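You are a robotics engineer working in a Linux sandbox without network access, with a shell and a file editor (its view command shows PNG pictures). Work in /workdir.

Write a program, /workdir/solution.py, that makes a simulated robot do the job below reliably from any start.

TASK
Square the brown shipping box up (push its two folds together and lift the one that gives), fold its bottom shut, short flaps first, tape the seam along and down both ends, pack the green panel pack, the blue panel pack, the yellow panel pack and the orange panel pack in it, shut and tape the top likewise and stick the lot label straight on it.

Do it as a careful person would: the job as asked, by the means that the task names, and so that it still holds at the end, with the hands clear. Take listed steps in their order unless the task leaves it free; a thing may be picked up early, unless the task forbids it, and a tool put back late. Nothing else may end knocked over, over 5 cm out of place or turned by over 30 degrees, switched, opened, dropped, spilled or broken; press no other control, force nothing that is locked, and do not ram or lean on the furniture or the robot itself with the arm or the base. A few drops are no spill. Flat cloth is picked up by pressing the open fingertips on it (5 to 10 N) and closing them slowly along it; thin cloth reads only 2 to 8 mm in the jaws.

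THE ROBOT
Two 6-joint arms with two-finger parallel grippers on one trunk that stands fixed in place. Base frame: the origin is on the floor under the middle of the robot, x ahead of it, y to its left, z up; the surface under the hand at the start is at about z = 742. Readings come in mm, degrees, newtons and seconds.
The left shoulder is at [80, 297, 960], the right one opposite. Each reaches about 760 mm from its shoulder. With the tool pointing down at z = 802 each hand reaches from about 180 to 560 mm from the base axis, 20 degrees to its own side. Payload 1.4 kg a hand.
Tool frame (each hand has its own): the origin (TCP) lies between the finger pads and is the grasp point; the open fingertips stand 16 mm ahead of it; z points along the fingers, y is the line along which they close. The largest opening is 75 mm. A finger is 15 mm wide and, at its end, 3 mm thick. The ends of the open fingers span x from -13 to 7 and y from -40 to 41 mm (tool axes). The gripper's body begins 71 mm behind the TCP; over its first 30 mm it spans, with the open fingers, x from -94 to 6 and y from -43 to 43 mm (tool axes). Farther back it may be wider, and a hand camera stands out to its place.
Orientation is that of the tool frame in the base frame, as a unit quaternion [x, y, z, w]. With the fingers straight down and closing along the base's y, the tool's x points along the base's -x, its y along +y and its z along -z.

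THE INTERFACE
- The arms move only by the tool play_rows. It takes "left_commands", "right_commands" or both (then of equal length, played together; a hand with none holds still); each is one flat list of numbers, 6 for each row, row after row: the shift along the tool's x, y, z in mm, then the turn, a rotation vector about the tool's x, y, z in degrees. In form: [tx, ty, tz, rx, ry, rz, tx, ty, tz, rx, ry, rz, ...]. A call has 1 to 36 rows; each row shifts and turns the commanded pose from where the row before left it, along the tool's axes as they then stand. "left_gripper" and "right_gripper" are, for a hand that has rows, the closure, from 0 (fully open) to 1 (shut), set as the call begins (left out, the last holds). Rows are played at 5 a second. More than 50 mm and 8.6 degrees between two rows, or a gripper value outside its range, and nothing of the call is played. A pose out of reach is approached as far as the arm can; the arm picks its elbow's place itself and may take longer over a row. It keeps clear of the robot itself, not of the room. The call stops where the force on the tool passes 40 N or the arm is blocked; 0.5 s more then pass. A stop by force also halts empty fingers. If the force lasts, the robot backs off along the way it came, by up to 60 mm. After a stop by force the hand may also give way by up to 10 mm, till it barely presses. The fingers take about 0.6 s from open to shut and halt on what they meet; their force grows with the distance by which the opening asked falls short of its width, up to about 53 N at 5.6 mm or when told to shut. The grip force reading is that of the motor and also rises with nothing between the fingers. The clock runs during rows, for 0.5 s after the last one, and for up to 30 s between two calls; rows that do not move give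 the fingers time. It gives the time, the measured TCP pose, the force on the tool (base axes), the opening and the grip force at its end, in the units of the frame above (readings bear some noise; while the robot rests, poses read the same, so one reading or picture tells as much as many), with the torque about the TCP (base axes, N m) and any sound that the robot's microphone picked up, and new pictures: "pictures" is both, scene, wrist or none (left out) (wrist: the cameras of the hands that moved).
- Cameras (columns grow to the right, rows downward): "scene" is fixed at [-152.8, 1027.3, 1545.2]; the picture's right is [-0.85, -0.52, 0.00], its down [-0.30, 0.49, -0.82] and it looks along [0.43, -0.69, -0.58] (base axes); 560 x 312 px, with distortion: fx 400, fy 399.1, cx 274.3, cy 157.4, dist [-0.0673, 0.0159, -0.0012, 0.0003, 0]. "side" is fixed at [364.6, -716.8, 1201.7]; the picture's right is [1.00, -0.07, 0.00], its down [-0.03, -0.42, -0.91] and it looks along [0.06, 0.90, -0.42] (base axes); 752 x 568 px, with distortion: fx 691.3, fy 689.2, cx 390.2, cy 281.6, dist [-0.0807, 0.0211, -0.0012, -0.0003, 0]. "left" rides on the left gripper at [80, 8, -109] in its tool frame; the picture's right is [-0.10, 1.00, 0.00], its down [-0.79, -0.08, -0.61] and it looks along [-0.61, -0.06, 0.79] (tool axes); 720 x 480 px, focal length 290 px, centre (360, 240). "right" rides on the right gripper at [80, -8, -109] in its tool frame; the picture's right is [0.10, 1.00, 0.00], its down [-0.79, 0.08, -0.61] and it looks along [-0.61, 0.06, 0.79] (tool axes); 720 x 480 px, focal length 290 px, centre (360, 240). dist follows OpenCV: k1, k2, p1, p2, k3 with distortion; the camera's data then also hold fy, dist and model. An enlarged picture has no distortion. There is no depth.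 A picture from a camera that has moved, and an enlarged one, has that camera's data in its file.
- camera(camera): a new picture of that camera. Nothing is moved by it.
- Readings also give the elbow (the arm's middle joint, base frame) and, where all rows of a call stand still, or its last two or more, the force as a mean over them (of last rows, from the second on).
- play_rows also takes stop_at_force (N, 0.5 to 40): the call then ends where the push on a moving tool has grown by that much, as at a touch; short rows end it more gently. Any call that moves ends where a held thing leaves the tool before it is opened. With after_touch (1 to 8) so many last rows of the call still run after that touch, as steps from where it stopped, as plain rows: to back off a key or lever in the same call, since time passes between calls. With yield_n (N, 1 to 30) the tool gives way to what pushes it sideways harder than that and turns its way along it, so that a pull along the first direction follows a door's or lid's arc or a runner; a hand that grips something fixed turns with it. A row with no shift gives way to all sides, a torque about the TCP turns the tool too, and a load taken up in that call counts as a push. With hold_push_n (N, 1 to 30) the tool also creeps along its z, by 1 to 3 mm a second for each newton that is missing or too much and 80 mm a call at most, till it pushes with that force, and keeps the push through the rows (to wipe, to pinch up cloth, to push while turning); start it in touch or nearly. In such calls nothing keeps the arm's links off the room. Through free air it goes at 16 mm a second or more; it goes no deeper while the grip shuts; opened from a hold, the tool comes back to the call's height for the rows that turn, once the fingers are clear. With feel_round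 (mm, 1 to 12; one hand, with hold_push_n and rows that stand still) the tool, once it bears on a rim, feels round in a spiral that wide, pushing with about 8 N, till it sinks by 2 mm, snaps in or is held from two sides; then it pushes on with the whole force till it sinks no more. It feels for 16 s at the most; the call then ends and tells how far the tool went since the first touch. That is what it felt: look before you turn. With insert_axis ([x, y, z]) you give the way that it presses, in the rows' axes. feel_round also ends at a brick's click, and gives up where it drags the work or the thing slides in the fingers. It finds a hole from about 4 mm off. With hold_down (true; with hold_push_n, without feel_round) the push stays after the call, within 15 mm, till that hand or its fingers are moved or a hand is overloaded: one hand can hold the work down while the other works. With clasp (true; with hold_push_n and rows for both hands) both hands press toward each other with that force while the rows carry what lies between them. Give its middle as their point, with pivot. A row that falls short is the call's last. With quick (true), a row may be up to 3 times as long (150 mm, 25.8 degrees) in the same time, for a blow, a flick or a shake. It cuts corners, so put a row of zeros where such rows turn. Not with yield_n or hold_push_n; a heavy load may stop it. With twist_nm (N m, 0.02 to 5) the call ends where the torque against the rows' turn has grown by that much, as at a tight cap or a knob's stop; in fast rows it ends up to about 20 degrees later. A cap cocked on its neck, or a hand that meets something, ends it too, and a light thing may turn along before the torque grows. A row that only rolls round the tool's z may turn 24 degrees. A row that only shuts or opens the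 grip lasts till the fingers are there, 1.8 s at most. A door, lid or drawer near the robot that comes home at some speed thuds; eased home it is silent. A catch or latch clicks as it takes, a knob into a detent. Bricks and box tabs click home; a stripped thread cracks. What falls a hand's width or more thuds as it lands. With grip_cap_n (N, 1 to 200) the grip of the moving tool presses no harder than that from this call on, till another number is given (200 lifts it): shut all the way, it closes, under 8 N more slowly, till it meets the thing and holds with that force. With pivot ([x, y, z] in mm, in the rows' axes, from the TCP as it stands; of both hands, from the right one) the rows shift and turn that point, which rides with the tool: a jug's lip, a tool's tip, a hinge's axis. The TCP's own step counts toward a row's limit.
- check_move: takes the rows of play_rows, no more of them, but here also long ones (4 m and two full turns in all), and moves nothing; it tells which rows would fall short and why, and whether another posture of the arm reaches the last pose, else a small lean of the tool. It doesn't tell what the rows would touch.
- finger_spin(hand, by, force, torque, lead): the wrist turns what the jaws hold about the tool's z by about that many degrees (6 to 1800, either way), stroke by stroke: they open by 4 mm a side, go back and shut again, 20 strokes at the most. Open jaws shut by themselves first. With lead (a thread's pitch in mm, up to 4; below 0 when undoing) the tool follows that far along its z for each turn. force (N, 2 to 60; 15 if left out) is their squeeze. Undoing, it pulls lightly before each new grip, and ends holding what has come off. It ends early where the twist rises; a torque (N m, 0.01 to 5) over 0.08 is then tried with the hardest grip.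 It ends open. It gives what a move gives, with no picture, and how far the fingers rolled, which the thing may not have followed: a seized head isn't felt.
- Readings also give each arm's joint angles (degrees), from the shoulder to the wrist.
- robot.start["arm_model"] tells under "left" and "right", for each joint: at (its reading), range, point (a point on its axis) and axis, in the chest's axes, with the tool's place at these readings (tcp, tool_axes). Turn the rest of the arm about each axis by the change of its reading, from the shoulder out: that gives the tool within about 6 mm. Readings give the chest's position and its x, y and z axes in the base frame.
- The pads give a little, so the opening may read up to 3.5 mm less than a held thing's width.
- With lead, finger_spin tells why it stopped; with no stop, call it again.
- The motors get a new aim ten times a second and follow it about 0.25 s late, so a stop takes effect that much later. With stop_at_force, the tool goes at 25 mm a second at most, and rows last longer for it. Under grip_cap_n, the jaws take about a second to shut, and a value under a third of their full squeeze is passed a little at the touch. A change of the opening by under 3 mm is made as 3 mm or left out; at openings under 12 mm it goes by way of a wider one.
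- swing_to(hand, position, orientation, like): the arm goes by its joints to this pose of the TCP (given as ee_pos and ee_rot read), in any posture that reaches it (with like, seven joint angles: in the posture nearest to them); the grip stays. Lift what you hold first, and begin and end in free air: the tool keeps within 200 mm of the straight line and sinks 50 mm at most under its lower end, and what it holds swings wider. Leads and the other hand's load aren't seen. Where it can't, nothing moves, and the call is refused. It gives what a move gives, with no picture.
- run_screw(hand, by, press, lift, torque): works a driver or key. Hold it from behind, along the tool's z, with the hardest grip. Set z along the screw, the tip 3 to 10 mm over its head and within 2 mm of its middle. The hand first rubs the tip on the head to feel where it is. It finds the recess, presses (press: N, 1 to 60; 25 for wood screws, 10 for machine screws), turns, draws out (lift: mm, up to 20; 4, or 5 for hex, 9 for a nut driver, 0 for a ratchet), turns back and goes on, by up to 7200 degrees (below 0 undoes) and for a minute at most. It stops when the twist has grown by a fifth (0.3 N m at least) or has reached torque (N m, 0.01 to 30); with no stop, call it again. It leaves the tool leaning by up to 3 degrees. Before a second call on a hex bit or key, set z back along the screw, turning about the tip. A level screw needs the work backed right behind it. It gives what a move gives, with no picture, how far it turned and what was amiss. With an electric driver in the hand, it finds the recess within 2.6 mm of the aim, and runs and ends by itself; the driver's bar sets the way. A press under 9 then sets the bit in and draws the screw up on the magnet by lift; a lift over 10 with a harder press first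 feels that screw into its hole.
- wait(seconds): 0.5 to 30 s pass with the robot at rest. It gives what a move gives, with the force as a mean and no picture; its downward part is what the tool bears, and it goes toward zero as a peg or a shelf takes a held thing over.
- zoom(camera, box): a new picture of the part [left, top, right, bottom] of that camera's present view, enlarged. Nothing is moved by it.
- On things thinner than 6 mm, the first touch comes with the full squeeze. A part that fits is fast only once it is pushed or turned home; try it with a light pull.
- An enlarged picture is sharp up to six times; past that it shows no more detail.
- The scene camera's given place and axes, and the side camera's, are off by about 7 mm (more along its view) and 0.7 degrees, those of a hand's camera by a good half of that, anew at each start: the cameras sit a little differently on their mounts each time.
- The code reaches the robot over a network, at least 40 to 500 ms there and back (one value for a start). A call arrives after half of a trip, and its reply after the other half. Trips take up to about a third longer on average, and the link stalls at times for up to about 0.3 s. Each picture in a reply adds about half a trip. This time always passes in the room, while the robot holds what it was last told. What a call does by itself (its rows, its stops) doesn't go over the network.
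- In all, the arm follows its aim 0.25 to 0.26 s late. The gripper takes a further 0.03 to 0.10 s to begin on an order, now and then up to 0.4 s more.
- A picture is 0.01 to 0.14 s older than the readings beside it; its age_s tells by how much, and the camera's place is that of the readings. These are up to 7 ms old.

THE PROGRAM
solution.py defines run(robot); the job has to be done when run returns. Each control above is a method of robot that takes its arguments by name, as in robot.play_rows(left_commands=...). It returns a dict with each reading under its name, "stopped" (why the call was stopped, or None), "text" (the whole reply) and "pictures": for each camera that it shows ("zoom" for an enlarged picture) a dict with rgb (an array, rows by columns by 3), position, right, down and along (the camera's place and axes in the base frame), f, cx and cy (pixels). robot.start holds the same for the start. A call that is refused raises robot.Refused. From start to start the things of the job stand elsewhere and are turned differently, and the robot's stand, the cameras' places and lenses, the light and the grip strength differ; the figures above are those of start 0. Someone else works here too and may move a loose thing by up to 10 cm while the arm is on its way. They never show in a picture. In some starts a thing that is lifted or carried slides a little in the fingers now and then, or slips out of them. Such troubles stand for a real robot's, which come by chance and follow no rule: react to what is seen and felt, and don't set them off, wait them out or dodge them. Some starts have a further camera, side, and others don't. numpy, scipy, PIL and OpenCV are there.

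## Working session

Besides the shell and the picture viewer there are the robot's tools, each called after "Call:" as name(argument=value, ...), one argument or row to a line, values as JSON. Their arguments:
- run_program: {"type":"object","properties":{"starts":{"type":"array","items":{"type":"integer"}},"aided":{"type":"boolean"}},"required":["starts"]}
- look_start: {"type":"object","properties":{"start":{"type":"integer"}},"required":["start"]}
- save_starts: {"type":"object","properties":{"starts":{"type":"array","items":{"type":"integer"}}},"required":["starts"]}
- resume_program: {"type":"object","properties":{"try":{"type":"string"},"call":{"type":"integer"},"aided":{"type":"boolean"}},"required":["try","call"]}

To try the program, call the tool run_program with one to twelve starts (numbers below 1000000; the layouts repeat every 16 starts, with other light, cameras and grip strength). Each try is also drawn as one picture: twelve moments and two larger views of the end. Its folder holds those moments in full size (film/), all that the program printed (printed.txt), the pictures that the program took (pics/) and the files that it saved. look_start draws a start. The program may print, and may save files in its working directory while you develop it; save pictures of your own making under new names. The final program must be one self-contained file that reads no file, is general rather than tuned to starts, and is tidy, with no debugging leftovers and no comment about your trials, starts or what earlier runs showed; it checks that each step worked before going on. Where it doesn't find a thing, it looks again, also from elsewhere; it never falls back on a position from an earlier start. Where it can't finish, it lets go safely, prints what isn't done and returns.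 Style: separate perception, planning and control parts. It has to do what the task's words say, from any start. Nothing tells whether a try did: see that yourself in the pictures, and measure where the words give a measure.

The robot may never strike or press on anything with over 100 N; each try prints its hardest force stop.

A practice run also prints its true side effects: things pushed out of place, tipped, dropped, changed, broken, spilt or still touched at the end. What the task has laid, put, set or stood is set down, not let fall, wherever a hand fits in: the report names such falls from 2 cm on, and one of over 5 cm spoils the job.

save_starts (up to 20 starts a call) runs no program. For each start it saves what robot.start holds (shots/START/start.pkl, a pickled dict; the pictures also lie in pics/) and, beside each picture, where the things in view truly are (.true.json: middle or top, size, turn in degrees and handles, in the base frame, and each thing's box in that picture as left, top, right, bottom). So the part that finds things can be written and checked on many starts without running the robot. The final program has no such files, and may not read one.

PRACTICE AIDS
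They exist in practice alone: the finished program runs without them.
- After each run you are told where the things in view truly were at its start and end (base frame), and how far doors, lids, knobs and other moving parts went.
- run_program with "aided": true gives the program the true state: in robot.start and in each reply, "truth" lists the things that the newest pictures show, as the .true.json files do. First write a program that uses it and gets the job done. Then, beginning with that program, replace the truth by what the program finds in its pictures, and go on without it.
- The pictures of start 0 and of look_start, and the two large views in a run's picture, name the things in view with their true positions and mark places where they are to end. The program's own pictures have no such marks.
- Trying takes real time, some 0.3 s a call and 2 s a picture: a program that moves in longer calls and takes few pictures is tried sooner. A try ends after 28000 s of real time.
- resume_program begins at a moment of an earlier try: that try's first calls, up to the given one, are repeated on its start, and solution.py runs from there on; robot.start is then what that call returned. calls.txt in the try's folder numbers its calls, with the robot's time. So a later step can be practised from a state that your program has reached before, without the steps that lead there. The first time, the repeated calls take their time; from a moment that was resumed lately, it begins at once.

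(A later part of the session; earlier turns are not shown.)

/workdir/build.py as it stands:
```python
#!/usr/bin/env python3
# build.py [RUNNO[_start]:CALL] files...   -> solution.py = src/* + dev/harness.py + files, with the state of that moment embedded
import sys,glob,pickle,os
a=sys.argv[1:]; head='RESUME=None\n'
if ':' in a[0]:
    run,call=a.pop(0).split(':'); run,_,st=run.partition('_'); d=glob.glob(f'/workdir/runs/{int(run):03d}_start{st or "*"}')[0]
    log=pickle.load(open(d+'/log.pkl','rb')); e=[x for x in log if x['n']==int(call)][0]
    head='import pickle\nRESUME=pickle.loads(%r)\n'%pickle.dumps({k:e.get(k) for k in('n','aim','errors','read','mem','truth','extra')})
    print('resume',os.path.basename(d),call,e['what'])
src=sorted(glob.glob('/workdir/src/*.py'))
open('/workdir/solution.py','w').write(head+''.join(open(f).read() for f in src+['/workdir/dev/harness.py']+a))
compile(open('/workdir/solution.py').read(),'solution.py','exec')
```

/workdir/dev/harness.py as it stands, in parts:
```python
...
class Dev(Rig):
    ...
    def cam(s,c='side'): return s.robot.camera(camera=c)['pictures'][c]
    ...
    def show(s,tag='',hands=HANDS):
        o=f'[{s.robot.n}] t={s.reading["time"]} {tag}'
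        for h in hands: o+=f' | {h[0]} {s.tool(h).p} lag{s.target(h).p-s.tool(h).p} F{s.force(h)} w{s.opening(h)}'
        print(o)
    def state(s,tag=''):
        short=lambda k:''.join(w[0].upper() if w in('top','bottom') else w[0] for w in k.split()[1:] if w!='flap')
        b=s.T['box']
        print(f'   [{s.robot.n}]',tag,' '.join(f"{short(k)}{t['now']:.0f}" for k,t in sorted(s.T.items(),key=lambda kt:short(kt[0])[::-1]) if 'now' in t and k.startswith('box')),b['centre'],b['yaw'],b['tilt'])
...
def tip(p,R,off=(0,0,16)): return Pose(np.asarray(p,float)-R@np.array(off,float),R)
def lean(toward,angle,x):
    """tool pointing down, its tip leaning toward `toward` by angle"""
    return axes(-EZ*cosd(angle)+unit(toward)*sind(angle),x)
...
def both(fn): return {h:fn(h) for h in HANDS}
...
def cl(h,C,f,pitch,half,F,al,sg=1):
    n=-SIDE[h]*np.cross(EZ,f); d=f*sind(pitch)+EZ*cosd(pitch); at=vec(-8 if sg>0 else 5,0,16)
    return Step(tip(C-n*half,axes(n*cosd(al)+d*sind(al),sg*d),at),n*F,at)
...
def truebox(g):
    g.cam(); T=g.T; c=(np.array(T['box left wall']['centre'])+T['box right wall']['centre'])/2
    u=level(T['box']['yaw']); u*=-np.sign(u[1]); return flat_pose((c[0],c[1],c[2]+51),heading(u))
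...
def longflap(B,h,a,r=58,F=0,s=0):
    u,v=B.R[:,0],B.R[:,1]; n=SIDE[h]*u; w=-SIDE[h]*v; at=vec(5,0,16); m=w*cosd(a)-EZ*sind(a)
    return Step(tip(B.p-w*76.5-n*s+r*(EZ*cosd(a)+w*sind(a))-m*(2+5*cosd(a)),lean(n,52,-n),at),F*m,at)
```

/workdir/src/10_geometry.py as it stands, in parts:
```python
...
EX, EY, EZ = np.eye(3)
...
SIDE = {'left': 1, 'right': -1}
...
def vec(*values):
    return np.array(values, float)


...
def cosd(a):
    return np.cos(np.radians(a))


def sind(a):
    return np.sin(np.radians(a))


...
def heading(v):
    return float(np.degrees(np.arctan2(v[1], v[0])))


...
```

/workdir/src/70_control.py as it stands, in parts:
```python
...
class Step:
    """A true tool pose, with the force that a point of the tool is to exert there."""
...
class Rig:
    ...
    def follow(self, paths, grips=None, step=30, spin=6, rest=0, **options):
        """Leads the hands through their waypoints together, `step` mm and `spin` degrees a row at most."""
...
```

View /workdir/view/m.png

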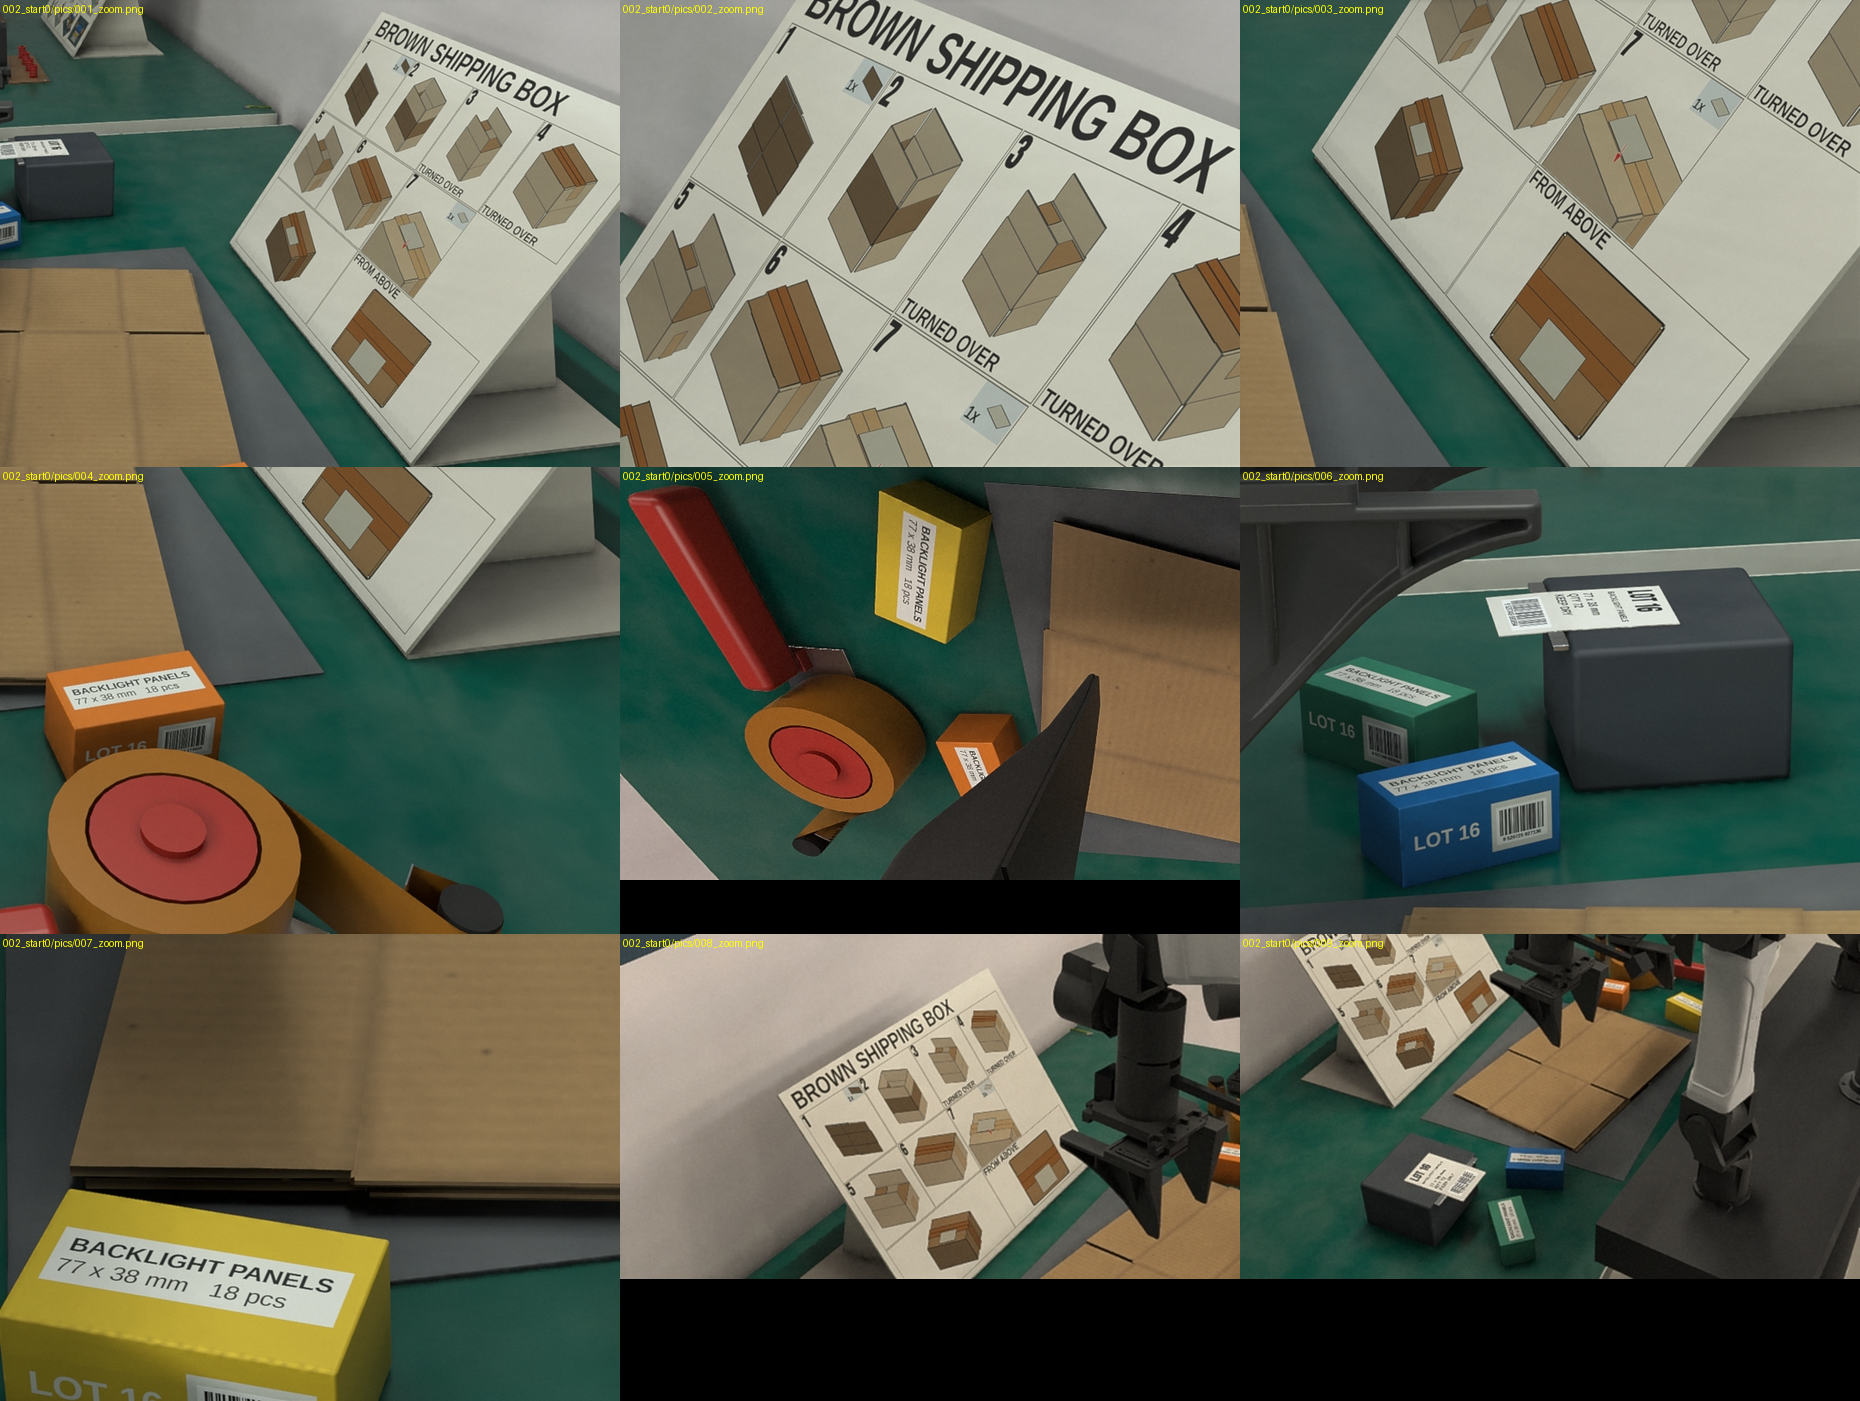

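View /workdir/view/m2.png

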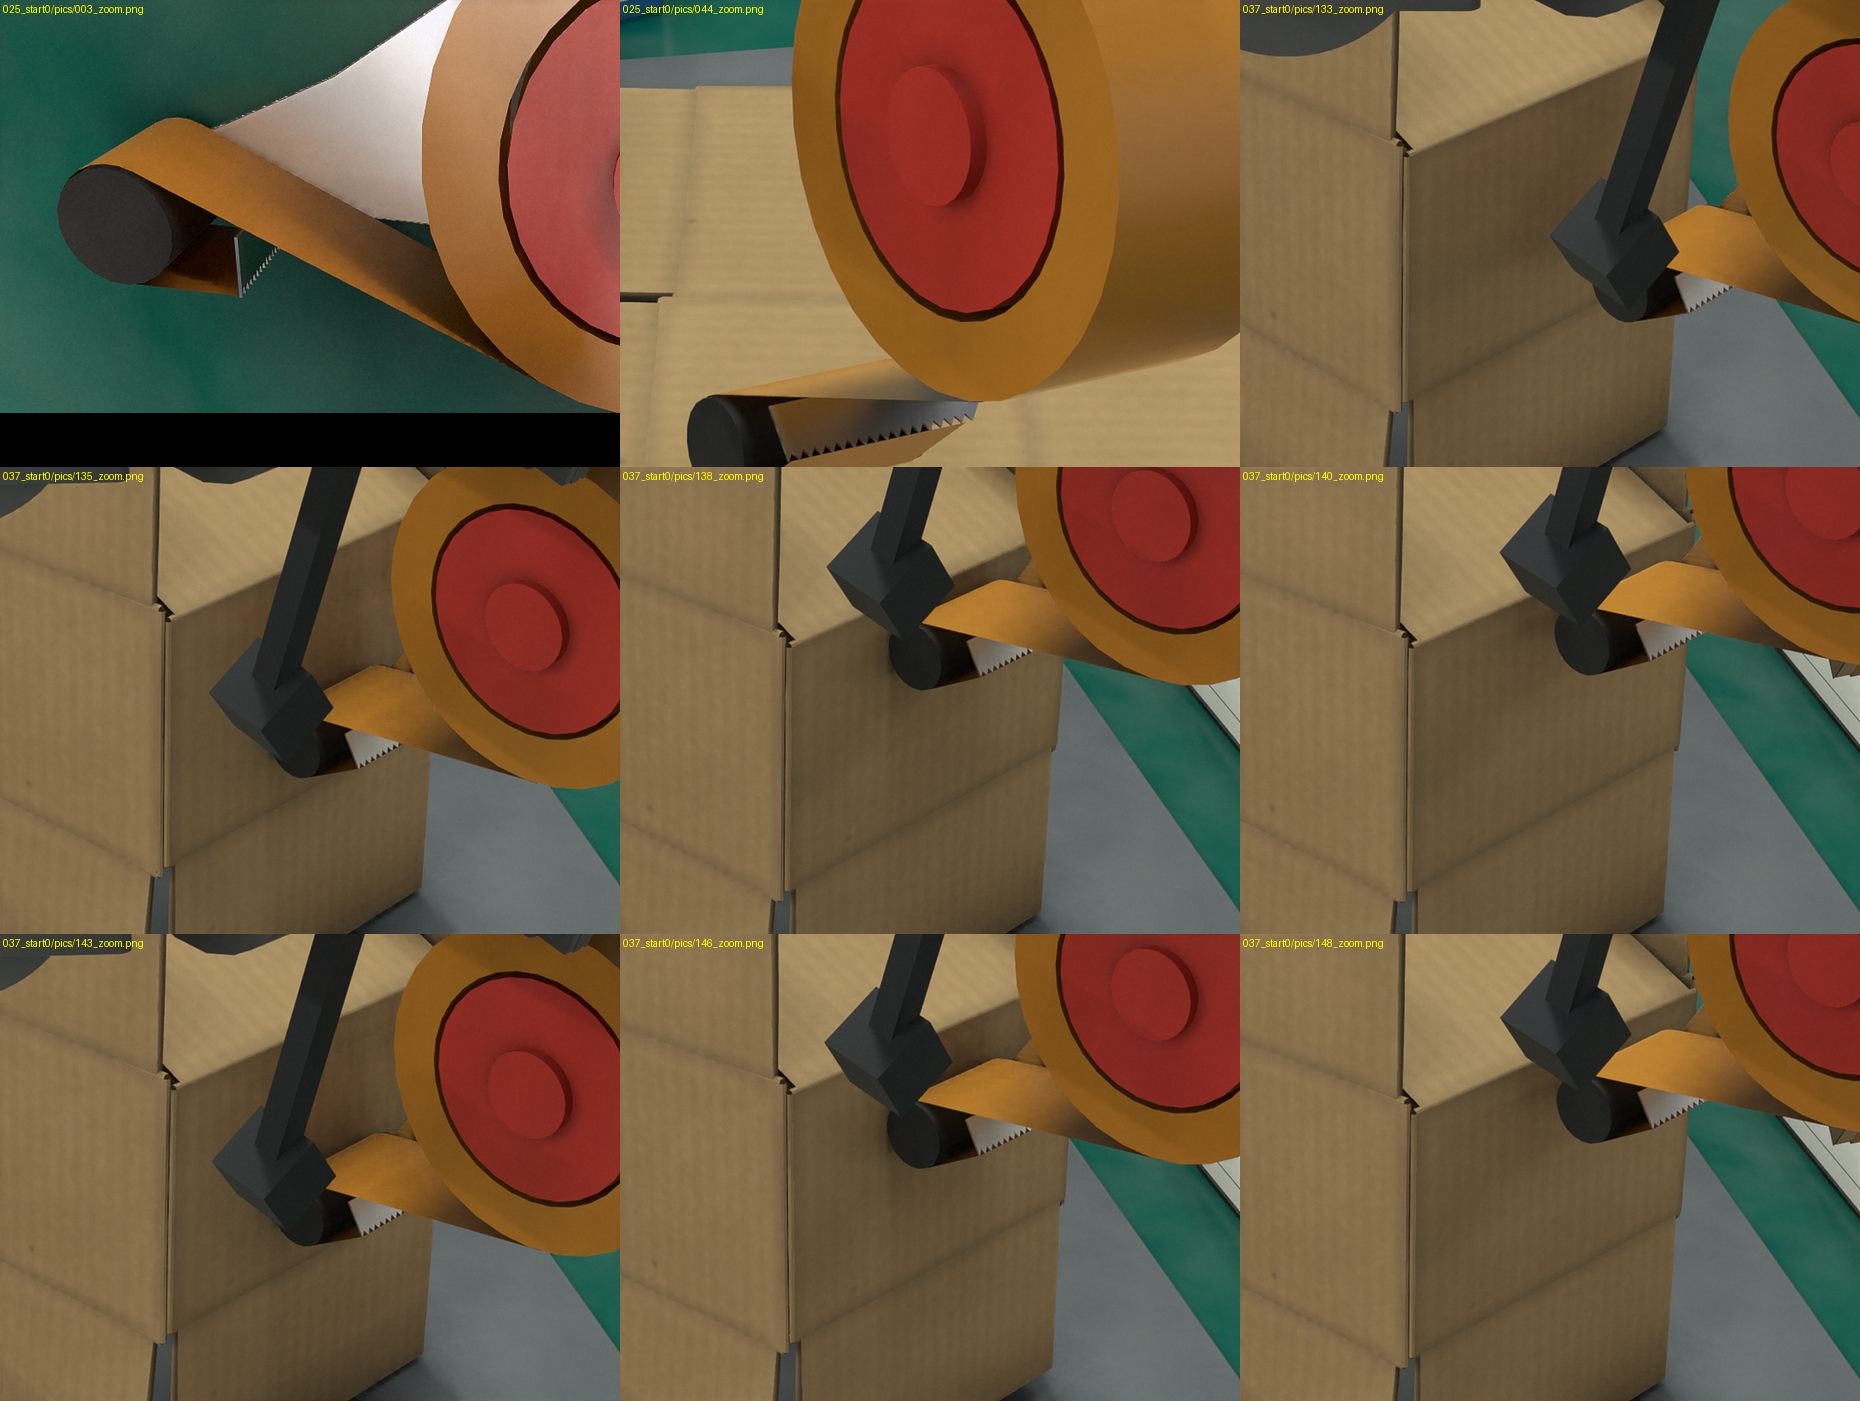

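```bash
cd /workdir && cat dev/e17.py; cut -c1-170 runs/035_start0/printed.txt | head -40; echo; cat dev/e18.py;  cut -c1-170 runs/036_start0/printed.txt | head -40
```

```text
def main(g):
    B=stand(g); u,v=B.R[:,0],B.R[:,1]; print(B.p,heading(u))
    def short(h,a,r=46,ln=None):
        n=SIDE[h]*u; ln=ln or np.interp(a,(0,135),(55,25))
        return tip(B.p-n*110+EZ*179+r*(EZ*cosd(a)+n*sind(a)),lean(n,ln,-n),(5,0,16))
    g.follow(both(lambda h:[cl(h,B.p+EZ*140,v,180,150,0,30)]),both(lambda h:1))
    g.jump(**both(lambda h:short(h,-30,55)))
    a0=-10
    for top in (45,90,115,135,150):
        g.follow(both(lambda h:[short(h,a) for a in range(a0,top+1,5)]),step=10,rest=2); g.cam(); g.state(f'at {top}'); g.show()
        a0=max(-10,top-75)
        g.follow(both(lambda h:[short(h,a) for a in range(top,a0-1,-5)]),step=10); g.cam(); g.state('back')
[397.5   4.7 742. ] -88.0
   [42] at 45 bB0 fB0 lB30 rB33 bT0 fT0 lT-0 rT0 bw92 lw88 rw88 [321.0, 5.0, 868.0] -88.0 90
[42] t=80.7  | l [396.8 103.6 969.7] lag[ -2.3 -13.7  -1.3] F[-0.7  4.2  1.8] w0.0 | r [401.7 -92.5 968.3] lag[-1.3 12.   0. ] F[ 0.1 -4.3  2.2] w0.0
   [44] back bB0 fB0 lB13 rB14 bT0 fT0 lT-0 rT0 bw93 lw87 rw87 [319.0, 5.0, 868.0] -88.0 90
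   [46] at 90 bB-0 fB-0 lB66 rB68 bT1 fT0 lT-0 rT0 bw93 lw87 rw87 [321.0, 6.0, 868.0] -87.0 90
[46] t=89.6  | l [395.6  74.4 951.7] lag[ -0.6  -0.7 -14.7] F[-2.   1.6  3.9] w0.0 | r [400.9 -66.7 949.2] lag[ -1.1   2.3 -12.2] F[-1.6 -2.4  4.2] w0.0
   [48] back bB-0 fB-0 lB33 rB34 bT1 fT0 lT-0 rT0 bw93 lw87 rw87 [319.0, 6.0, 868.0] -87.0 90
   [50] at 115 bB-1 fB-0 lB88 rB89 bT3 fT0 lT-0 rT0 bw93 lw87 rw87 [322.0, 6.0, 868.0] -87.0 90
[50] t=99.1  | l [395.5  67.8 933.1] lag[ -0.5   8.7 -15.1] F[-0.7 -0.   3.8] w0.0 | r [400.6 -57.9 932.2] lag[ -0.6  -9.2 -14.3] F[-1.6  0.   3.2] w0.0
   [52] back bB-1 fB-0 lB47 rB47 bT2 fT0 lT-0 rT0 bw93 lw87 rw87 [321.0, 6.0, 868.0] -87.0 90
   [54] at 135 bB-1 fB-0 lB103 rB106 bT2 fT-0 lT-0 rT0 bw93 lw87 rw87 [323.0, 6.0, 868.0] -87.0 90
[54] t=108.6  | l [395.7  69.8 920. ] lag[ -1.   14.5 -14.9] F[-1.1 -1.9  2.8] w0.0 | r [400.7 -60.6 917.2] lag[ -0.4 -14.4 -12.1] F[-0.9  1.2  3.2] w0.0
   [56] back bB-1 fB-0 lB57 rB60 bT2 fT-0 lT-0 rT0 bw93 lw87 rw87 [323.0, 6.0, 868.0] -87.0 90
   [58] at 150 bB-1 fB-0 lB116 rB117 bT2 fT-0 lT-0 rT0 bw93 lw87 rw87 [323.0, 6.0, 868.0] -87.0 90
[58] t=117.8  | l [399.   77.4 910.6] lag[ -4.7  16.4 -12.9] F[ 1.1 -1.9  3.3] w0.0 | r [406.3 -67.9 910.1] lag[ -5.8 -16.6 -12.3] F[1.3 2.3 3.3] w0.0
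   [60] back bB-1 fB-0 lB70 rB72 bT1 fT-0 lT-0 rT0 bw93 lw87 rw87 [322.0, 6.0, 868.0] -87.0 90

def main(g):
    B=stand(g); u,v=B.R[:,0],B.R[:,1]; print(B.p,heading(u))
    g.follow(both(lambda h:[g.target(h).moved(EZ*60-SIDE[h]*u*30)])); g.cam(); g.state('short free')
    def long(h,a,r=55,F=0,s=0):
        n=SIDE[h]*u; w=-SIDE[h]*v; at=vec(3,0,16)
        return Step(tip(B.p-w*80+EZ*180-n*s+r*(EZ*cosd(a)+w*sind(a)),lean(n,52,-n),at),F*(w*cosd(a)-EZ*sind(a)),at)
    g.follow(both(lambda h:[long(h,-15,110,s=40).pose,long(h,-25,60).pose])); g.cam(); g.show()
    g.follow(both(lambda h:[long(h,a,F=np.clip(a/6,0,5)) for a in range(-10,46,5)]),step=8,rest=2); g.cam(); g.state('45'); g.show()
    g.follow(both(lambda h:[long(h,a,F=np.clip(a/9,5,10)) for a in range(50,91,5)]),step=8,rest=2); g.cam(); g.state('90'); g.show()
    g.robot.wait(seconds=20); g.cam(); g.state('90'); g.show()
    g.follow(both(lambda h:[long(h,a,F=max(0,a-45)/5) for a in range(85,19,-5)]),step=8,rest=2); g.cam(); g.state('released')
    g.follow(both(lambda h:[long(h,15,100,s=60).pose])); g.robot.wait(seconds=10); g.cam(); g.state('later')
    g.jump(left=Pose((330,330,960),DOWN))
    box=Block(flat_pose(B.p+EZ*125,heading(u)),(235,165,250))
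    G=flat_pose((361,-359,769),6); held=Pose((15,-1,0),DOWN)
    g.travel('right',(G@held).moved(EZ*80),g.blocks()+[box],grip=0)
    g.move('right',G@held,step=15); g.settle({'right':G@held}); g.grip('right',1); g.loads['right']=gun_load(held)
    g.shift('right',EZ*50,step=8)
    G=flat_pose((330,-540,769),45)
    g.move('right',(G@held).moved(EZ*50),step=20); g.move('right',(G@held).moved(EZ*1),step=8); g.loads['right']=None; g.shift('right',EZ*0); g.grip('right',.3); g.shift('right',EZ*90); g.look('right'); gunrep(g,'put',held)
    G=gun_pose(g.T['red tape gun']) if 'red tape gun' in g.T else G; held=Pose((45,-1,0),turn(EZ,180)@DOWN)
    g.travel('right',(G@held).moved(EZ*80),g.blocks()+[box],grip=0)
    g.move('right',G@held,step=15); g.settle({'right':G@held}); g.grip('right',1); g.loads['right']=gun_load(held)
    g.shift('right',EZ*50,step=8); g.shift('right',EZ*130,step=15); g.look('right'); gunrep(g,'lifted',held)
[398.4  10.  742. ] -87.0
   [62] short free bB-1 fB-0 lB64 rB65 bT1 fT0 lT-0 rT0 bw93 lw87 rw87 [322.0, 6.0, 868.0] -87.0 90
[64] t=125.8  | l [502.9  25.4 985. ] lag[0.1 0.9 3.6] F[ 4.2 -0.6  1.8] w0.0 | r [292.9  -4.3 989.6] lag[ 0.8 -2.  -1.1] F[ 0.2 -1.5  1.2] w0.0
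   [66] 45 bB6 fB6 lB64 rB65 bT3 fT-1 lT-0 rT0 bw90 lw90 rw90 [326.0, 4.0, 868.0] -86.0 90
[66] t=131.1  | l [476.7  33.1 989.7] lag[-37.8 -10.2 -16.6] F[11.3  2.   6.2] w0.0 | r [326.1  -5.8 987. ] lag[ 31.8   2.9 -13.9] F[-11.1  -5.8  11.3] w0.0
   [68] 90 bB6 fB6 lB64 rB65 bT20 fT-18 lT-0 rT0 bw90 lw90 rw90 [349.0, 6.0, 865.0] -86.0 90
[68] t=136.0  | l [500.3  35.7 983.8] lag[-77.5 -13.6 -49.6] F[ 6.4  3.5 15.7] w0.0 | r [341.6   2.6 972.3] lag[ 32.4  -4.6 -38.1] F[-9.9 -8.3 25.2] w0.0
   [70] 90 bB6 fB6 lB65 rB65 bT20 fT-18 lT0 rT0 bw90 lw90 rw90 [349.0, 6.0, 865.0] -86.0 90
[70] t=136.0  | l [500.3  35.7 983.8] lag[-77.5 -13.6 -49.6] F[ 6.4  3.5 15.7] w0.0 | r [341.6   2.6 972.3] lag[ 32.4  -4.6 -38.1] F[-9.9 -8.3 25.2] w0.0
   [72] released bB6 fB6 lB65 rB66 bT8 fT-7 lT0 rT0 bw90 lw90 rw90 [328.0, -5.0, 868.0] -82.0 90
   [75] later bB1 fB1 lB64 rB65 bT8 fT-7 lT0 rT-0 bw91 lw89 rw89 [337.0, -43.0, 868.0] -49.0 90
   [89] put gun [384.0, -463.0, 769.0] 45.0 0 [[330.0, -542.0, 769.0]] expected [ 378.9 -459.3  856.8] [ 325.7 -537.7  856.7] []
   [98] lifted gun [382.0, -464.0, 944.0] 45.0 0 [[329.0, -543.0, 944.0]] expected [ 379.6 -462.9  942.8] [ 326.5 -541.3  943.4] []
```

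```bash
cd /workdir && cat >> dev/harness.py <<'E'
def shortflap(B,h,a,r=45,F=0,ln=None,v0=0):
    u,v=B.R[:,0],B.R[:,1]; n=SIDE[h]*u; at=vec(5,0,16); m=n*cosd(a)-EZ*sind(a)
    ln=np.interp(a,(0,90,130,165),(55,35,22,10)) if ln is None else ln
    return Step(tip(B.p-n*111.5-EZ*4+v*v0+r*(EZ*cosd(a)+n*sind(a))-m*2,lean(n,ln,-n),at),F*m,at)
E
cat > dev/e21.py <<'E'
def main(g):
    B=truebox(g); u,v=B.R[:,0],B.R[:,1]; print(B.p,heading(u))
    g.follow(both(lambda h:[cl(h,B.p-EZ*30,v,185,150,0,20),shortflap(B,h,-30,55)]),both(lambda h:1))
    a0=-10
    for top in (130,145,160):
        g.follow(both(lambda h:[shortflap(B,h,a,F=np.clip((a-a0-10)/5,0,4.5)) for a in list(range(a0,top,10))+[top]]),step=10,rest=2); g.cam(); g.state(f'at {top}'); g.show()
        a0=45
        g.follow(both(lambda h:[shortflap(B,h,a) for a in range(top-10,a0,-10)]+[shortflap(B,h,a0,60),shortflap(B,h,0,110)]),step=14); g.cam(); g.state('back')
        B=truebox(g)
        g.follow(both(lambda h:[longflap(B,h,-15,110,s=40),longflap(B,h,-15,58)]))
        g.follow(both(lambda h:[longflap(B,h,a,F=np.clip(a/3,0,5)) for a in range(-5,26,5)]),step=8,rest=2); g.cam(); g.state('long 25'); g.show()
        if g.T['box front bottom flap']['now']>18: break
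        g.follow(both(lambda h:[longflap(B,h,-15,58),longflap(B,h,-15,110,s=40),shortflap(B,h,0,110),shortflap(B,h,a0,60)]))
    else: return
    g.follow(both(lambda h:[longflap(B,h,a,F=5) for a in range(30,91,10)]),step=8,rest=2); g.cam(); g.state('long 90'); g.show()
    g.follow(both(lambda h:[longflap(B,h,a,F=max(0,a-48)/9) for a in range(80,29,-10)]+[longflap(B,h,30,110,s=40)]),step=10); g.cam(); g.state('released')
E
./build.py 33:38 dev/e21.py; tools/dry.py 128 | grep -E 'UNR|EXC|dry'; cat tools/dry.py
```

```text
resume 033_start0 38 camera
  UNREACH left 4 8 [ 506.1   65.1 1036.7] [ 16.   56.7  13.8  91.7  40.1 -57.7] -3.7
  UNREACH left 5 14 [ 506.1   65.1 1036.7] [ 16.   56.7  13.8  91.7  40.1 -57.7] -3.7
  UNREACH left 4 8 [ 506.1   65.1 1036.7] [ 16.   56.7  13.8  91.7  40.1 -57.7] -3.7
  UNREACH left 5 14 [ 506.1   65.1 1036.7] [ 16.   56.7  13.8  91.7  40.1 -57.7] -3.7
  UNREACH left 4 8 [ 506.1   65.1 1036.7] [ 16.   56.7  13.8  91.7  40.1 -57.7] -3.7
  UNREACH left 5 14 [ 506.1   65.1 1036.7] [ 16.   56.7  13.8  91.7  40.1 -57.7] -3.7
dry time 132
#!/usr/bin/env python3
# dry.py [start] : run solution.py against a kinematic mock (no physics)
import sys,pickle,os,numpy as np
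sys.path.insert(0,'/workdir/tools'); from layouts import full
from scipy.spatial.transform import Rotation
N={}; exec(compile(open('/workdir/solution.py').read(),'solution.py','exec'),N)
st=int(sys.argv[1]) if len(sys.argv)>1 else 116
class Mock:
    class Refused(Exception): pass
    def __init__(s):
        s.start=pickle.load(open(f'/workdir/shots/{st}/start.pkl','rb')); R=N.get('RESUME')
        s.pics=s.start['pictures']; s.r=dict(R['read'] if R else s.start); s.t=s.r['time']
        if not R: s.start['truth']=list(full(st).values())
        s.arms={h:N['Arm'](h) for h in N['HANDS']}
        s.p={h:N['Pose'](*R['aim'][h]) if R else N['Pose'](s.r[h+'_ee_pos'],Rotation.from_quat(s.r[h+'_ee_rot']).as_matrix()) for h in N['HANDS']}
    def out(s):
        for h,p in s.p.items():
            q=s.arms[h].inverse(p)[0]
            s.r.update({h+'_ee_pos':list(p.p),h+'_ee_rot':list(Rotation.from_matrix(p.R).as_quat()),h+'_joint angles':list(np.insert(q,2,0))})
        s.r.update(time=round(s.t,1),stopped=None,text='',pictures=dict(s.pics,zoom=s.pics['scene'],side=s.pics['scene'])); s.r.pop('truth',None); return dict(s.r)
    def play_rows(s,**k):
        for h in s.p:
            rows=np.array(k.get(h+'_commands',[])).reshape(-1,6)
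            if len(rows): n=len(rows)
            for r in rows:
                m=3 if k.get('quick') else 1
                assert np.linalg.norm(r[:3])<=50*m and np.linalg.norm(r[3:])<=8.6*m,('row too long',r)
                s.p[h]=s.p[h]@N['Pose'](r[:3],N['from_rotvec'](r[3:]))
            if h+'_gripper' in k: s.r[h+'_width']=75*(1-k[h+'_gripper'])
        s.t+=.2*n+.7; return s.out()
    def __getattr__(s,n): return lambda **k: s.out()
N['calibrate_arms']=lambda arms,views:(np.zeros((0,3)),True)
os.makedirs('/tmp/dry',exist_ok=True); os.chdir('/tmp/dry'); m=Mock(); N['run'](m); print('dry time',round(m.t))
```

```bash
cd /workdir && sed -i 's/longflap(B,h,-15,110,s=40)/longflap(B,h,-15,100,s=70)/g' dev/e21.py && ./build.py 33:38 dev/e21.py; tools/dry.py 128 | grep -E 'UNR|EXC|dry'
```

```text
resume 033_start0 38 camera
dry time 132
```

Call:
resume_program(
  try="033_start0",
  call=38,
  aided=true,
)

```text
start 0: the program ran to its end; ended at 135 s after 29 calls; force stops 0; side effects: none; picture: runs/039_start0/film.png
truly, at the start (base frame, mm): brown shipping box middle [430.0, 105.0, 744.0], turned -94.0 degrees; green panel pack middle [298.0, 418.0, 760.0], turned -43.0 degrees; brown shipping box inside top [385.0, 108.0, 820.0], turned -94.0 degrees; blue panel pack middle [335.0, 299.0, 760.0], turned 27.0 degrees; yellow panel pack middle [322.0, -218.0, 761.0], turned -16.0 degrees; orange panel pack middle [494.0, -202.0, 760.0], turned 10.0 degrees; lot label middle [397.0, 425.0, 815.0], turned -84.0 degrees; brown shipping box back bottom flap middle [330.0, -38.0, 753.0], turned to 0.0 degrees (shut 90.0, open 0.0); brown shipping box right bottom flap middle [331.0, -73.0, 746.0], turned to -0.0 degrees (shut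 90.0, open 0.0); brown shipping box back wall middle [418.0, -45.0, 753.0], turned to 178.0 degrees (shut 90.0, open 0.0); brown shipping box right wall middle [415.0, -80.0, 746.0], turned to 2.0 degrees (shut 90.0, open 0.0); brown shipping box front bottom flap middle [341.0, 112.0, 744.0], turned to 0.0 degrees (shut 90.0, open 0.0); brown shipping box left bottom flap middle [348.0, 147.0, 750.0], turned to 0.0 degrees (shut 90.0, open 0.0); brown shipping box left wall middle [433.0, 140.0, 750.0], turned to 2.0 degrees (shut 90.0, open 0.0); brown shipping box back top flap middle [507.0, -52.0, 753.0], turned to 0.0 degrees (shut 90.0, open 0.0); label feeder middle [434.0, 429.0, 777.0], turned -84.0 degrees
truly, at the end (base frame, mm): brown shipping box middle [320.0, -3.0, 868.0], turned -83.0 degrees; green panel pack middle [298.0, 418.0, 760.0], turned -43.0 degrees; brown shipping box inside top [396.0, 6.0, 913.0], turned -83.0 degrees; blue panel pack middle [335.0, 299.0, 760.0], turned 27.0 degrees; yellow panel pack middle [322.0, -218.0, 761.0], turned -16.0 degrees; orange panel pack middle [494.0, -202.0, 760.0], turned 10.0 degrees; lot label middle [397.0, 425.0, 815.0], turned -84.0 degrees; brown shipping box right bottom flap middle [407.0, -70.0, 917.0], turned to 88.1 degrees (shut 90.0, open 0.0); brown shipping box left bottom flap middle [386.0, 76.0, 916.0], turned to 89.0 degrees (shut 90.0, open 0.0); brown shipping box back bottom flap middle [471.0, 9.0, 957.0], turned to 2.7 degrees (shut 90.0, open 0.0); brown shipping box front bottom flap middle [321.0, -3.0, 957.0], turned to 1.2 degrees (shut 90.0, open 0.0); brown shipping box left wall middle [383.0, 114.0, 868.0], turned to 87.4 degrees (shut 90.0, open 0.0); brown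 shipping box right wall middle [410.0, -108.0, 868.0], turned to 87.4 degrees (shut 90.0, open 0.0); brown shipping box back wall middle [473.0, 9.0, 868.0], turned to 92.6 degrees (shut 90.0, open 0.0); brown shipping box left top flap middle [383.0, 114.0, 784.0], turned to -0.0 degrees (shut 90.0, open 0.0); brown shipping box right top flap middle [410.0, -108.0, 784.0], turned to 0.0 degrees (shut 90.0, open 0.0)
truly, parts that move: brown shipping box back bottom flap turns from 90 (shut) to 0 (open) degrees: 0 at the start, 0 to 15.3 on the way, 2.7 at the end; brown shipping box right bottom flap turns from 90 (shut) to 0 (open) degrees: -0 at the start, -0 to 161.3 on the way, 88.1 at the end; brown shipping box back wall turns from 90 (shut) to 0 (open) degrees: 178 at the start, 90.1 to 178 on the way, 92.6 at the end; brown shipping box right wall turns from 90 (shut) to 0 (open) degrees: 2 at the start, 2 to 89.9 on the way, 87.4 at the end; brown shipping box front bottom flap turns from 90 (shut) to 0 (open) degrees: 0 at the start, 0 to 14.9 on the way, 1.2 at the end; brown shipping box left bottom flap turns from 90 (shut) to 0 (open) degrees: 0 at the start, 0 to 163.5 on the way, 89 at the end; brown shipping box left wall turns from 90 (shut) to 0 (open) degrees: 2 at the start, 2 to 89.9 on the way, 87.4 at the end; brown shipping box back top flap turns from 90 (shut) to 0 (open) degrees: 0 at the start, 0 to 0.5 on the way, 0.5 at the end
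[397.5   1.5 919. ] -88.0
   [42] at 130 bB0 fB0 lB129 rB130 bT0 fT0 lT-0 rT0 bw92 lw88 rw88 [320.0, 3.0, 868.0] -88.0 90
[42] t=81.1  | l [392.6  81.  904.9] lag[ 2.2 -2.4 -0.6] F[-1.3 -1.8  2.5] w0.0 | r [400.2 -76.  902.3] lag[-0.   0.5  2. ] F[-2.2  1.3  2.3] w0.0
   [44] back bB0 fB0 lB68 rB69 bT0 fT0 lT-0 rT0 bw92 lw88 rw88 [320.0, 3.0, 868.0] -88.0 90
   [48] long 25 bB8 fB8 lB69 rB69 bT0 fT0 lT-0 rT0 bw90 lw90 rw90 [321.0, 1.0, 868.0] -88.0 90
[48] t=92.2  | l [470.6  19.2 988.5] lag[-15.6  -5.1  -0.3] F[9.2 0.8 1.9] w0.0 | r [324.8 -11.1 989.4] lag[15.2  2.1 -1.3] F[-9.4 -3.4  4.7] w0.0
   [51] at 145 bB1 fB1 lB146 rB144 bT0 fT0 lT-0 rT0 bw91 lw89 rw89 [321.0, 2.0, 868.0] -88.0 90
[51] t=99.9  | l [392.4  87.7 895. ] lag[ 2.1 -1.3  1. ] F[-1.6 -1.7  1.8] w0.0 | r [399.1 -84.3 895.9] lag[1.4 2.9 0.2] F[-1.8  1.6  1.6] w0.0
   [53] back bB1 fB1 lB78 rB78 bT0 fT0 lT-0 rT0 bw91 lw89 rw89 [321.0, 2.0, 868.0] -88.0 90
   [57] long 25 bB14 fB14 lB78 rB78 bT0 fT0 lT-0 rT0 bw90 lw90 rw90 [321.0, -1.0, 868.0] -87.0 90
[57] t=111.4  | l [462.5  17.7 985.5] lag[-6.9 -3.7  2.6] F[8.3 0.2 3.3] w0.0 | r [333.  -10.5 988. ] lag[7.4 1.4 0.1] F[-6.9 -1.9  2.7] w0.0
   [60] at 160 bB1 fB1 lB164 rB161 bT0 fT0 lT-0 rT0 bw91 lw89 rw89 [320.0, -1.0, 868.0] -87.0 90
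[60] t=119.5  | l [394.5  98.  889.1] lag[ 0.3 -2.9  1. ] F[-0.5 -2.8  1. ] w0.0 | r [399.1 -93.7 889.3] lag[2.1 3.7 0.7] F[-2.4  1.6  1.2] w0.0
   [62] back bB1 fB1 lB89 rB88 bT0 fT0 lT-0 rT0 bw91 lw89 rw89 [320.0, -1.0, 868.0] -87.0 90
   [66] long 25 bB15 fB15 lB89 rB88 bT0 fT0 lT-0 rT0 bw93 lw87 rw87 [320.0, -3.0, 868.0] -83.0 90
[66] t=131.0  | l [458.4  16.4 985.2] lag[-3.6 -1.4  2.9] F[ 6.3 -0.1  2.5] w0.0 | r [334.  -10.8 988.1] lag[ 6.2  0.7 -0. ] F[-7.  -1.9  1.8] w0.0
```

```bash
cd /workdir && cat dev/e19.py; cut -c1-200 runs/037_start0/printed.txt | head; cat > dev/e22.py <<'E'
def main(g):
    B=truebox(g); u,v=B.R[:,0],B.R[:,1]; print(B.p,heading(u))
    for top in (150,154,158,162):
        g.follow(both(lambda h:[longflap(B,h,-15,100,s=70),longflap(B,h,-15,58)]))
        g.follow(both(lambda h:[longflap(B,h,a,F=np.clip(a/2,0,7)) for a in range(-5,41,5)]),step=8,rest=2); g.cam(); g.state('long 40'); g.show()
        if g.T['box front bottom flap']['now']>33: break
        g.follow(both(lambda h:[longflap(B,h,-15,58),longflap(B,h,-15,100,s=70),shortflap(B,h,0,110),shortflap(B,h,55,60)]))
        B=truebox(g)
        g.follow(both(lambda h:[shortflap(B,h,a,F=np.clip((a-65)/8,0,4.5)) for a in list(range(60,top,10))+[top]]),step=12,rest=2); g.cam(); g.state(f'at {top}')
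        g.follow(both(lambda h:[shortflap(B,h,a) for a in range(top-10,55,-10)]+[shortflap(B,h,55,60),shortflap(B,h,0,110)]),step=14); g.cam(); g.state('back')
        B=truebox(g)
    else: return
    g.follow(both(lambda h:[longflap(B,h,a,F=7) for a in range(50,91,10)]),step=8,rest=2); g.cam(); g.state('long 90'); g.show()
    g.follow(both(lambda h:[longflap(B,h,a,F=max(0,a-48)/7) for a in range(80,29,-10)]+[longflap(B,h,30,100,s=70)]),step=10); g.cam(); g.state('released')
E
./build.py 39:53 dev/e22.py; tools/dry.py 128 | grep -E 'UNR|EXC|dry'
```

```text
def main(g):
    held=Pose((45,-1,0),turn(EZ,180)@DOWN); roller=held.inv()@vec(234.5,-32,0)
    B=stand(g); u,v=B.R[:,0],B.R[:,1]; t=-u; print(B.p,heading(u))
    box=Block(flat_pose(B.p+EZ*125,heading(u)),(235,165,250))
    W=lambda s,z,phi,push=(0,0,0): Step(gun_work(B.p*(1,1,0)+t*s+EZ*z,t,phi)@held,push,roller)
    L=lambda d,F=0: cl('left',B.p+EZ*150,v,170,113+d,F,18,1)
    def rep(tag,z):
        T=g.tool('right'); G=T@held.inv(); r=T@roller-B.p*(1,1,0)
        g.zoom_at('side',B.p*(1,1,0)+u*115+EZ*z,110)
        print(f'[{g.robot.n}]',tag,'roller s,lat,z',vec(r@t,r@v,r[2]),'phi',round(np.degrees(np.arcsin(G.R[:,0]@t)),1),'F',g.force('right'),g.force('left'),[k for k in g.T if 'tape' in k and 'gun' not in k]); g.state()
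    g.travel('left',L(25).pose,g.blocks('gun')+[box],grip=0); g.move('left',L(0),step=8)
    g.travel('right',W(-160,860,20).pose,g.blocks('gun')+[box]); rep('near',860)
    for F in (3,7):
        g.follow({'right':[W(-125,850,20),W(-125,850,20,t*F)],'left':[L(0),L(0,F)]},step=6,rest=4); rep(f'press {F}',860)
        g.move('right',W(-125,900,20,t*F),step=6,rest=2); rep('up',870)
        g.follow({'right':[W(-125,900,20),W(-145,905,20)],'left':[L(0)]},step=6,rest=2); rep('off',870)
        g.move('right',W(-145,850,20),step=10)
[394.7   7.2 742. ] -49.00000000000001
  UNREACH left 17 18 [300.1 131.2 873.1] [ 25.8 -14.4 175.3 -47.9  70.  -12.8] -0.3
[103] near roller s,lat,z [-162.7    1.1  859.4] phi 19.7 F [-1.9  0.5 -3.5] [ 0.1  0.7 -0.1] []
   [103]  bB1 fB1 lB64 rB65 bT8 fT-7 lT0 rT-0 bw91 lw89 rw89 [337.0, -43.0, 868.0] -49.0 90
[105] press 3 roller s,lat,z [-124.1    0.6  849.5] phi 19.6 F [ 3.2 -2.3 -4.1] [-1.6  2.6 -0.5] []
   [105]  bB1 fB1 lB64 rB65 bT8 fT-7 lT0 rT-0 bw92 lw88 rw88 [333.0, -45.0, 868.0] -46.0 90
[107] up roller s,lat,z [-124.2   -0.9  894.6] phi 19.6 F [ 2.5 -2.4 -5.5] [-1.7  2.4 -0.3] []
   [107]  bB1 fB1 lB64 rB65 bT8 fT-7 lT0 rT-0 bw92 lw88 rw88 [333.0, -46.0, 868.0] -46.0 90
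[109] off roller s,lat,z [-144.6    1.3  905.6] phi 19.1 F [-1.8  0.1 -4.3] [-0.6 -0.1  0.4] []
   [109]  bB1 fB1 lB64 rB65 bT8 fT-7 lT0 rT-0 bw92 lw88 rw88 [334.0, -46.0, 868.0] -46.0 90
resume 039_start0 53 camera
dry time 183
```

Call:
resume_program(
  try="039_start0",
  call=53,
  aided=true,
)

```text
start 0: the program ran to its end; ended at 141 s after 18 calls; force stops 0; side effects: none; picture: runs/040_start0/film.png
truly, at the start (base frame, mm): brown shipping box middle [430.0, 105.0, 744.0], turned -94.0 degrees; green panel pack middle [298.0, 418.0, 760.0], turned -43.0 degrees; brown shipping box inside top [385.0, 108.0, 820.0], turned -94.0 degrees; blue panel pack middle [335.0, 299.0, 760.0], turned 27.0 degrees; yellow panel pack middle [322.0, -218.0, 761.0], turned -16.0 degrees; orange panel pack middle [494.0, -202.0, 760.0], turned 10.0 degrees; lot label middle [397.0, 425.0, 815.0], turned -84.0 degrees; brown shipping box back bottom flap middle [330.0, -38.0, 753.0], turned to 0.0 degrees (shut 90.0, open 0.0); brown shipping box right bottom flap middle [331.0, -73.0, 746.0], turned to -0.0 degrees (shut 90.0, open 0.0); brown shipping box back wall middle [418.0, -45.0, 753.0], turned to 178.0 degrees (shut 90.0, open 0.0); brown shipping box right wall middle [415.0, -80.0, 746.0], turned to 2.0 degrees (shut 90.0, open 0.0); brown shipping box front bottom flap middle [341.0, 112.0, 744.0], turned to 0.0 degrees (shut 90.0, open 0.0); brown shipping box left bottom flap middle [348.0, 147.0, 750.0], turned to 0.0 degrees (shut 90.0, open 0.0); brown shipping box left wall middle [433.0, 140.0, 750.0], turned to 2.0 degrees (shut 90.0, open 0.0); brown shipping box back top flap middle [507.0, -52.0, 753.0], turned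 to 0.0 degrees (shut 90.0, open 0.0); label feeder middle [434.0, 429.0, 777.0], turned -84.0 degrees
truly, at the end (base frame, mm): brown shipping box middle [320.0, -6.0, 868.0], turned -83.0 degrees; green panel pack middle [298.0, 418.0, 760.0], turned -43.0 degrees; brown shipping box inside top [396.0, 3.0, 913.0], turned -83.0 degrees; blue panel pack middle [335.0, 299.0, 760.0], turned 27.0 degrees; yellow panel pack middle [322.0, -218.0, 761.0], turned -16.0 degrees; orange panel pack middle [494.0, -202.0, 760.0], turned 10.0 degrees; lot label middle [397.0, 425.0, 815.0], turned -84.0 degrees; brown shipping box back bottom flap middle [444.0, 8.0, 945.0], turned to 48.1 degrees (shut 90.0, open 0.0); brown shipping box front bottom flap middle [347.0, -2.0, 946.0], turned to 46.0 degrees (shut 90.0, open 0.0); brown shipping box left bottom flap middle [388.0, 76.0, 917.0], turned to 86.9 degrees (shut 90.0, open 0.0); brown shipping box right bottom flap middle [405.0, -70.0, 917.0], turned to 87.0 degrees (shut 90.0, open 0.0); brown shipping box left wall middle [384.0, 114.0, 868.0], turned to 89.6 degrees (shut 90.0, open 0.0); brown shipping box right wall middle [409.0, -108.0, 868.0], turned to 89.6 degrees (shut 90.0, open 0.0); brown shipping box back wall middle [473.0, 11.0, 868.0], turned to 90.4 degrees (shut 90.0, open 0.0); brown shipping box left top flap middle [384.0, 114.0, 784.0], turned to -0.0 degrees (shut 90.0, open 0.0); brown shipping box right top flap middle [409.0, -108.0, 784.0], turned to 0.0 degrees (shut 90.0, open 0.0)
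truly, parts that move: brown shipping box back bottom flap turns from 90 (shut) to 0 (open) degrees: 0 at the start, 0 to 90.3 on the way, 48.1 at the end; brown shipping box right bottom flap turns from 90 (shut) to 0 (open) degrees: -0 at the start, -0 to 149.7 on the way, 87 at the end; brown shipping box back wall turns from 90 (shut) to 0 (open) degrees: 178 at the start, 90.1 to 178 on the way, 90.4 at the end; brown shipping box right wall turns from 90 (shut) to 0 (open) degrees: 2 at the start, 2 to 89.9 on the way, 89.6 at the end; brown shipping box front bottom flap turns from 90 (shut) to 0 (open) degrees: 0 at the start, 0 to 87.9 on the way, 46 at the end; brown shipping box left bottom flap turns from 90 (shut) to 0 (open) degrees: 0 at the start, 0 to 154.2 on the way, 86.9 at the end; brown shipping box left wall turns from 90 (shut) to 0 (open) degrees: 2 at the start, 2 to 89.9 on the way, 89.6 at the end; brown shipping box back top flap turns from 90 (shut) to 0 (open) degrees: 0 at the start, 0 to 1.8 on the way, 1 at the end
[398.    2.5 919. ] -88.0
   [57] long 40 bB14 fB14 lB78 rB78 bT2 fT-1 lT-0 rT0 bw90 lw90 rw90 [322.0, -2.0, 868.0] -86.0 90
[57] t=111.8  | l [463.2  18.9 985.6] lag[-21.9  -5.3  -4.7] F[10.5  0.6  6.2] w0.0 | r [334.4 -10.3 987.7] lag[20.3  1.8 -6.8] F[-11.1  -3.8   8.5] w0.0
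   [61] at 150 bB1 fB1 lB154 rB150 bT2 fT0 lT-0 rT0 bw90 lw90 rw90 [320.0, -2.0, 868.0] -86.0 90
   [63] back bB1 fB1 lB85 rB84 bT2 fT0 lT-0 rT0 bw90 lw90 rw90 [320.0, -2.0, 868.0] -86.0 90
   [67] long 40 bB28 fB36 lB86 rB85 bT0 fT0 lT-0 rT0 bw90 lw90 rw90 [319.0, -6.0, 868.0] -83.0 90
[67] t=132.0  | l [444.2  18.5 981.1] lag[-4.3 -3.5 -0.1] F[6.8 1.1 5.5] w0.0 | r [353.  -11.5 979.5] lag[1.1 1.4 1.5] F[-6.3 -1.9  3.6] w0.0
   [69] long 90 bB90 fB88 lB90 rB90 bT1 fT0 lT-0 rT0 bw90 lw90 rw90 [320.0, -6.0, 868.0] -83.0 90
[69] t=135.3  | l [418.3  15.1 932.6] lag[-3.5 -1.8  2.2] F[1.9 1.  6.9] w0.0 | r [372.1  -7.5 934.8] lag[ 7.1 -0.8 -0. ] F[-0.9 -1.   7.4] w0.0
   [71] released bB48 fB46 lB87 rB87 bT1 fT0 lT-0 rT0 bw90 lw90 rw90 [320.0, -6.0, 868.0] -83.0 90
```

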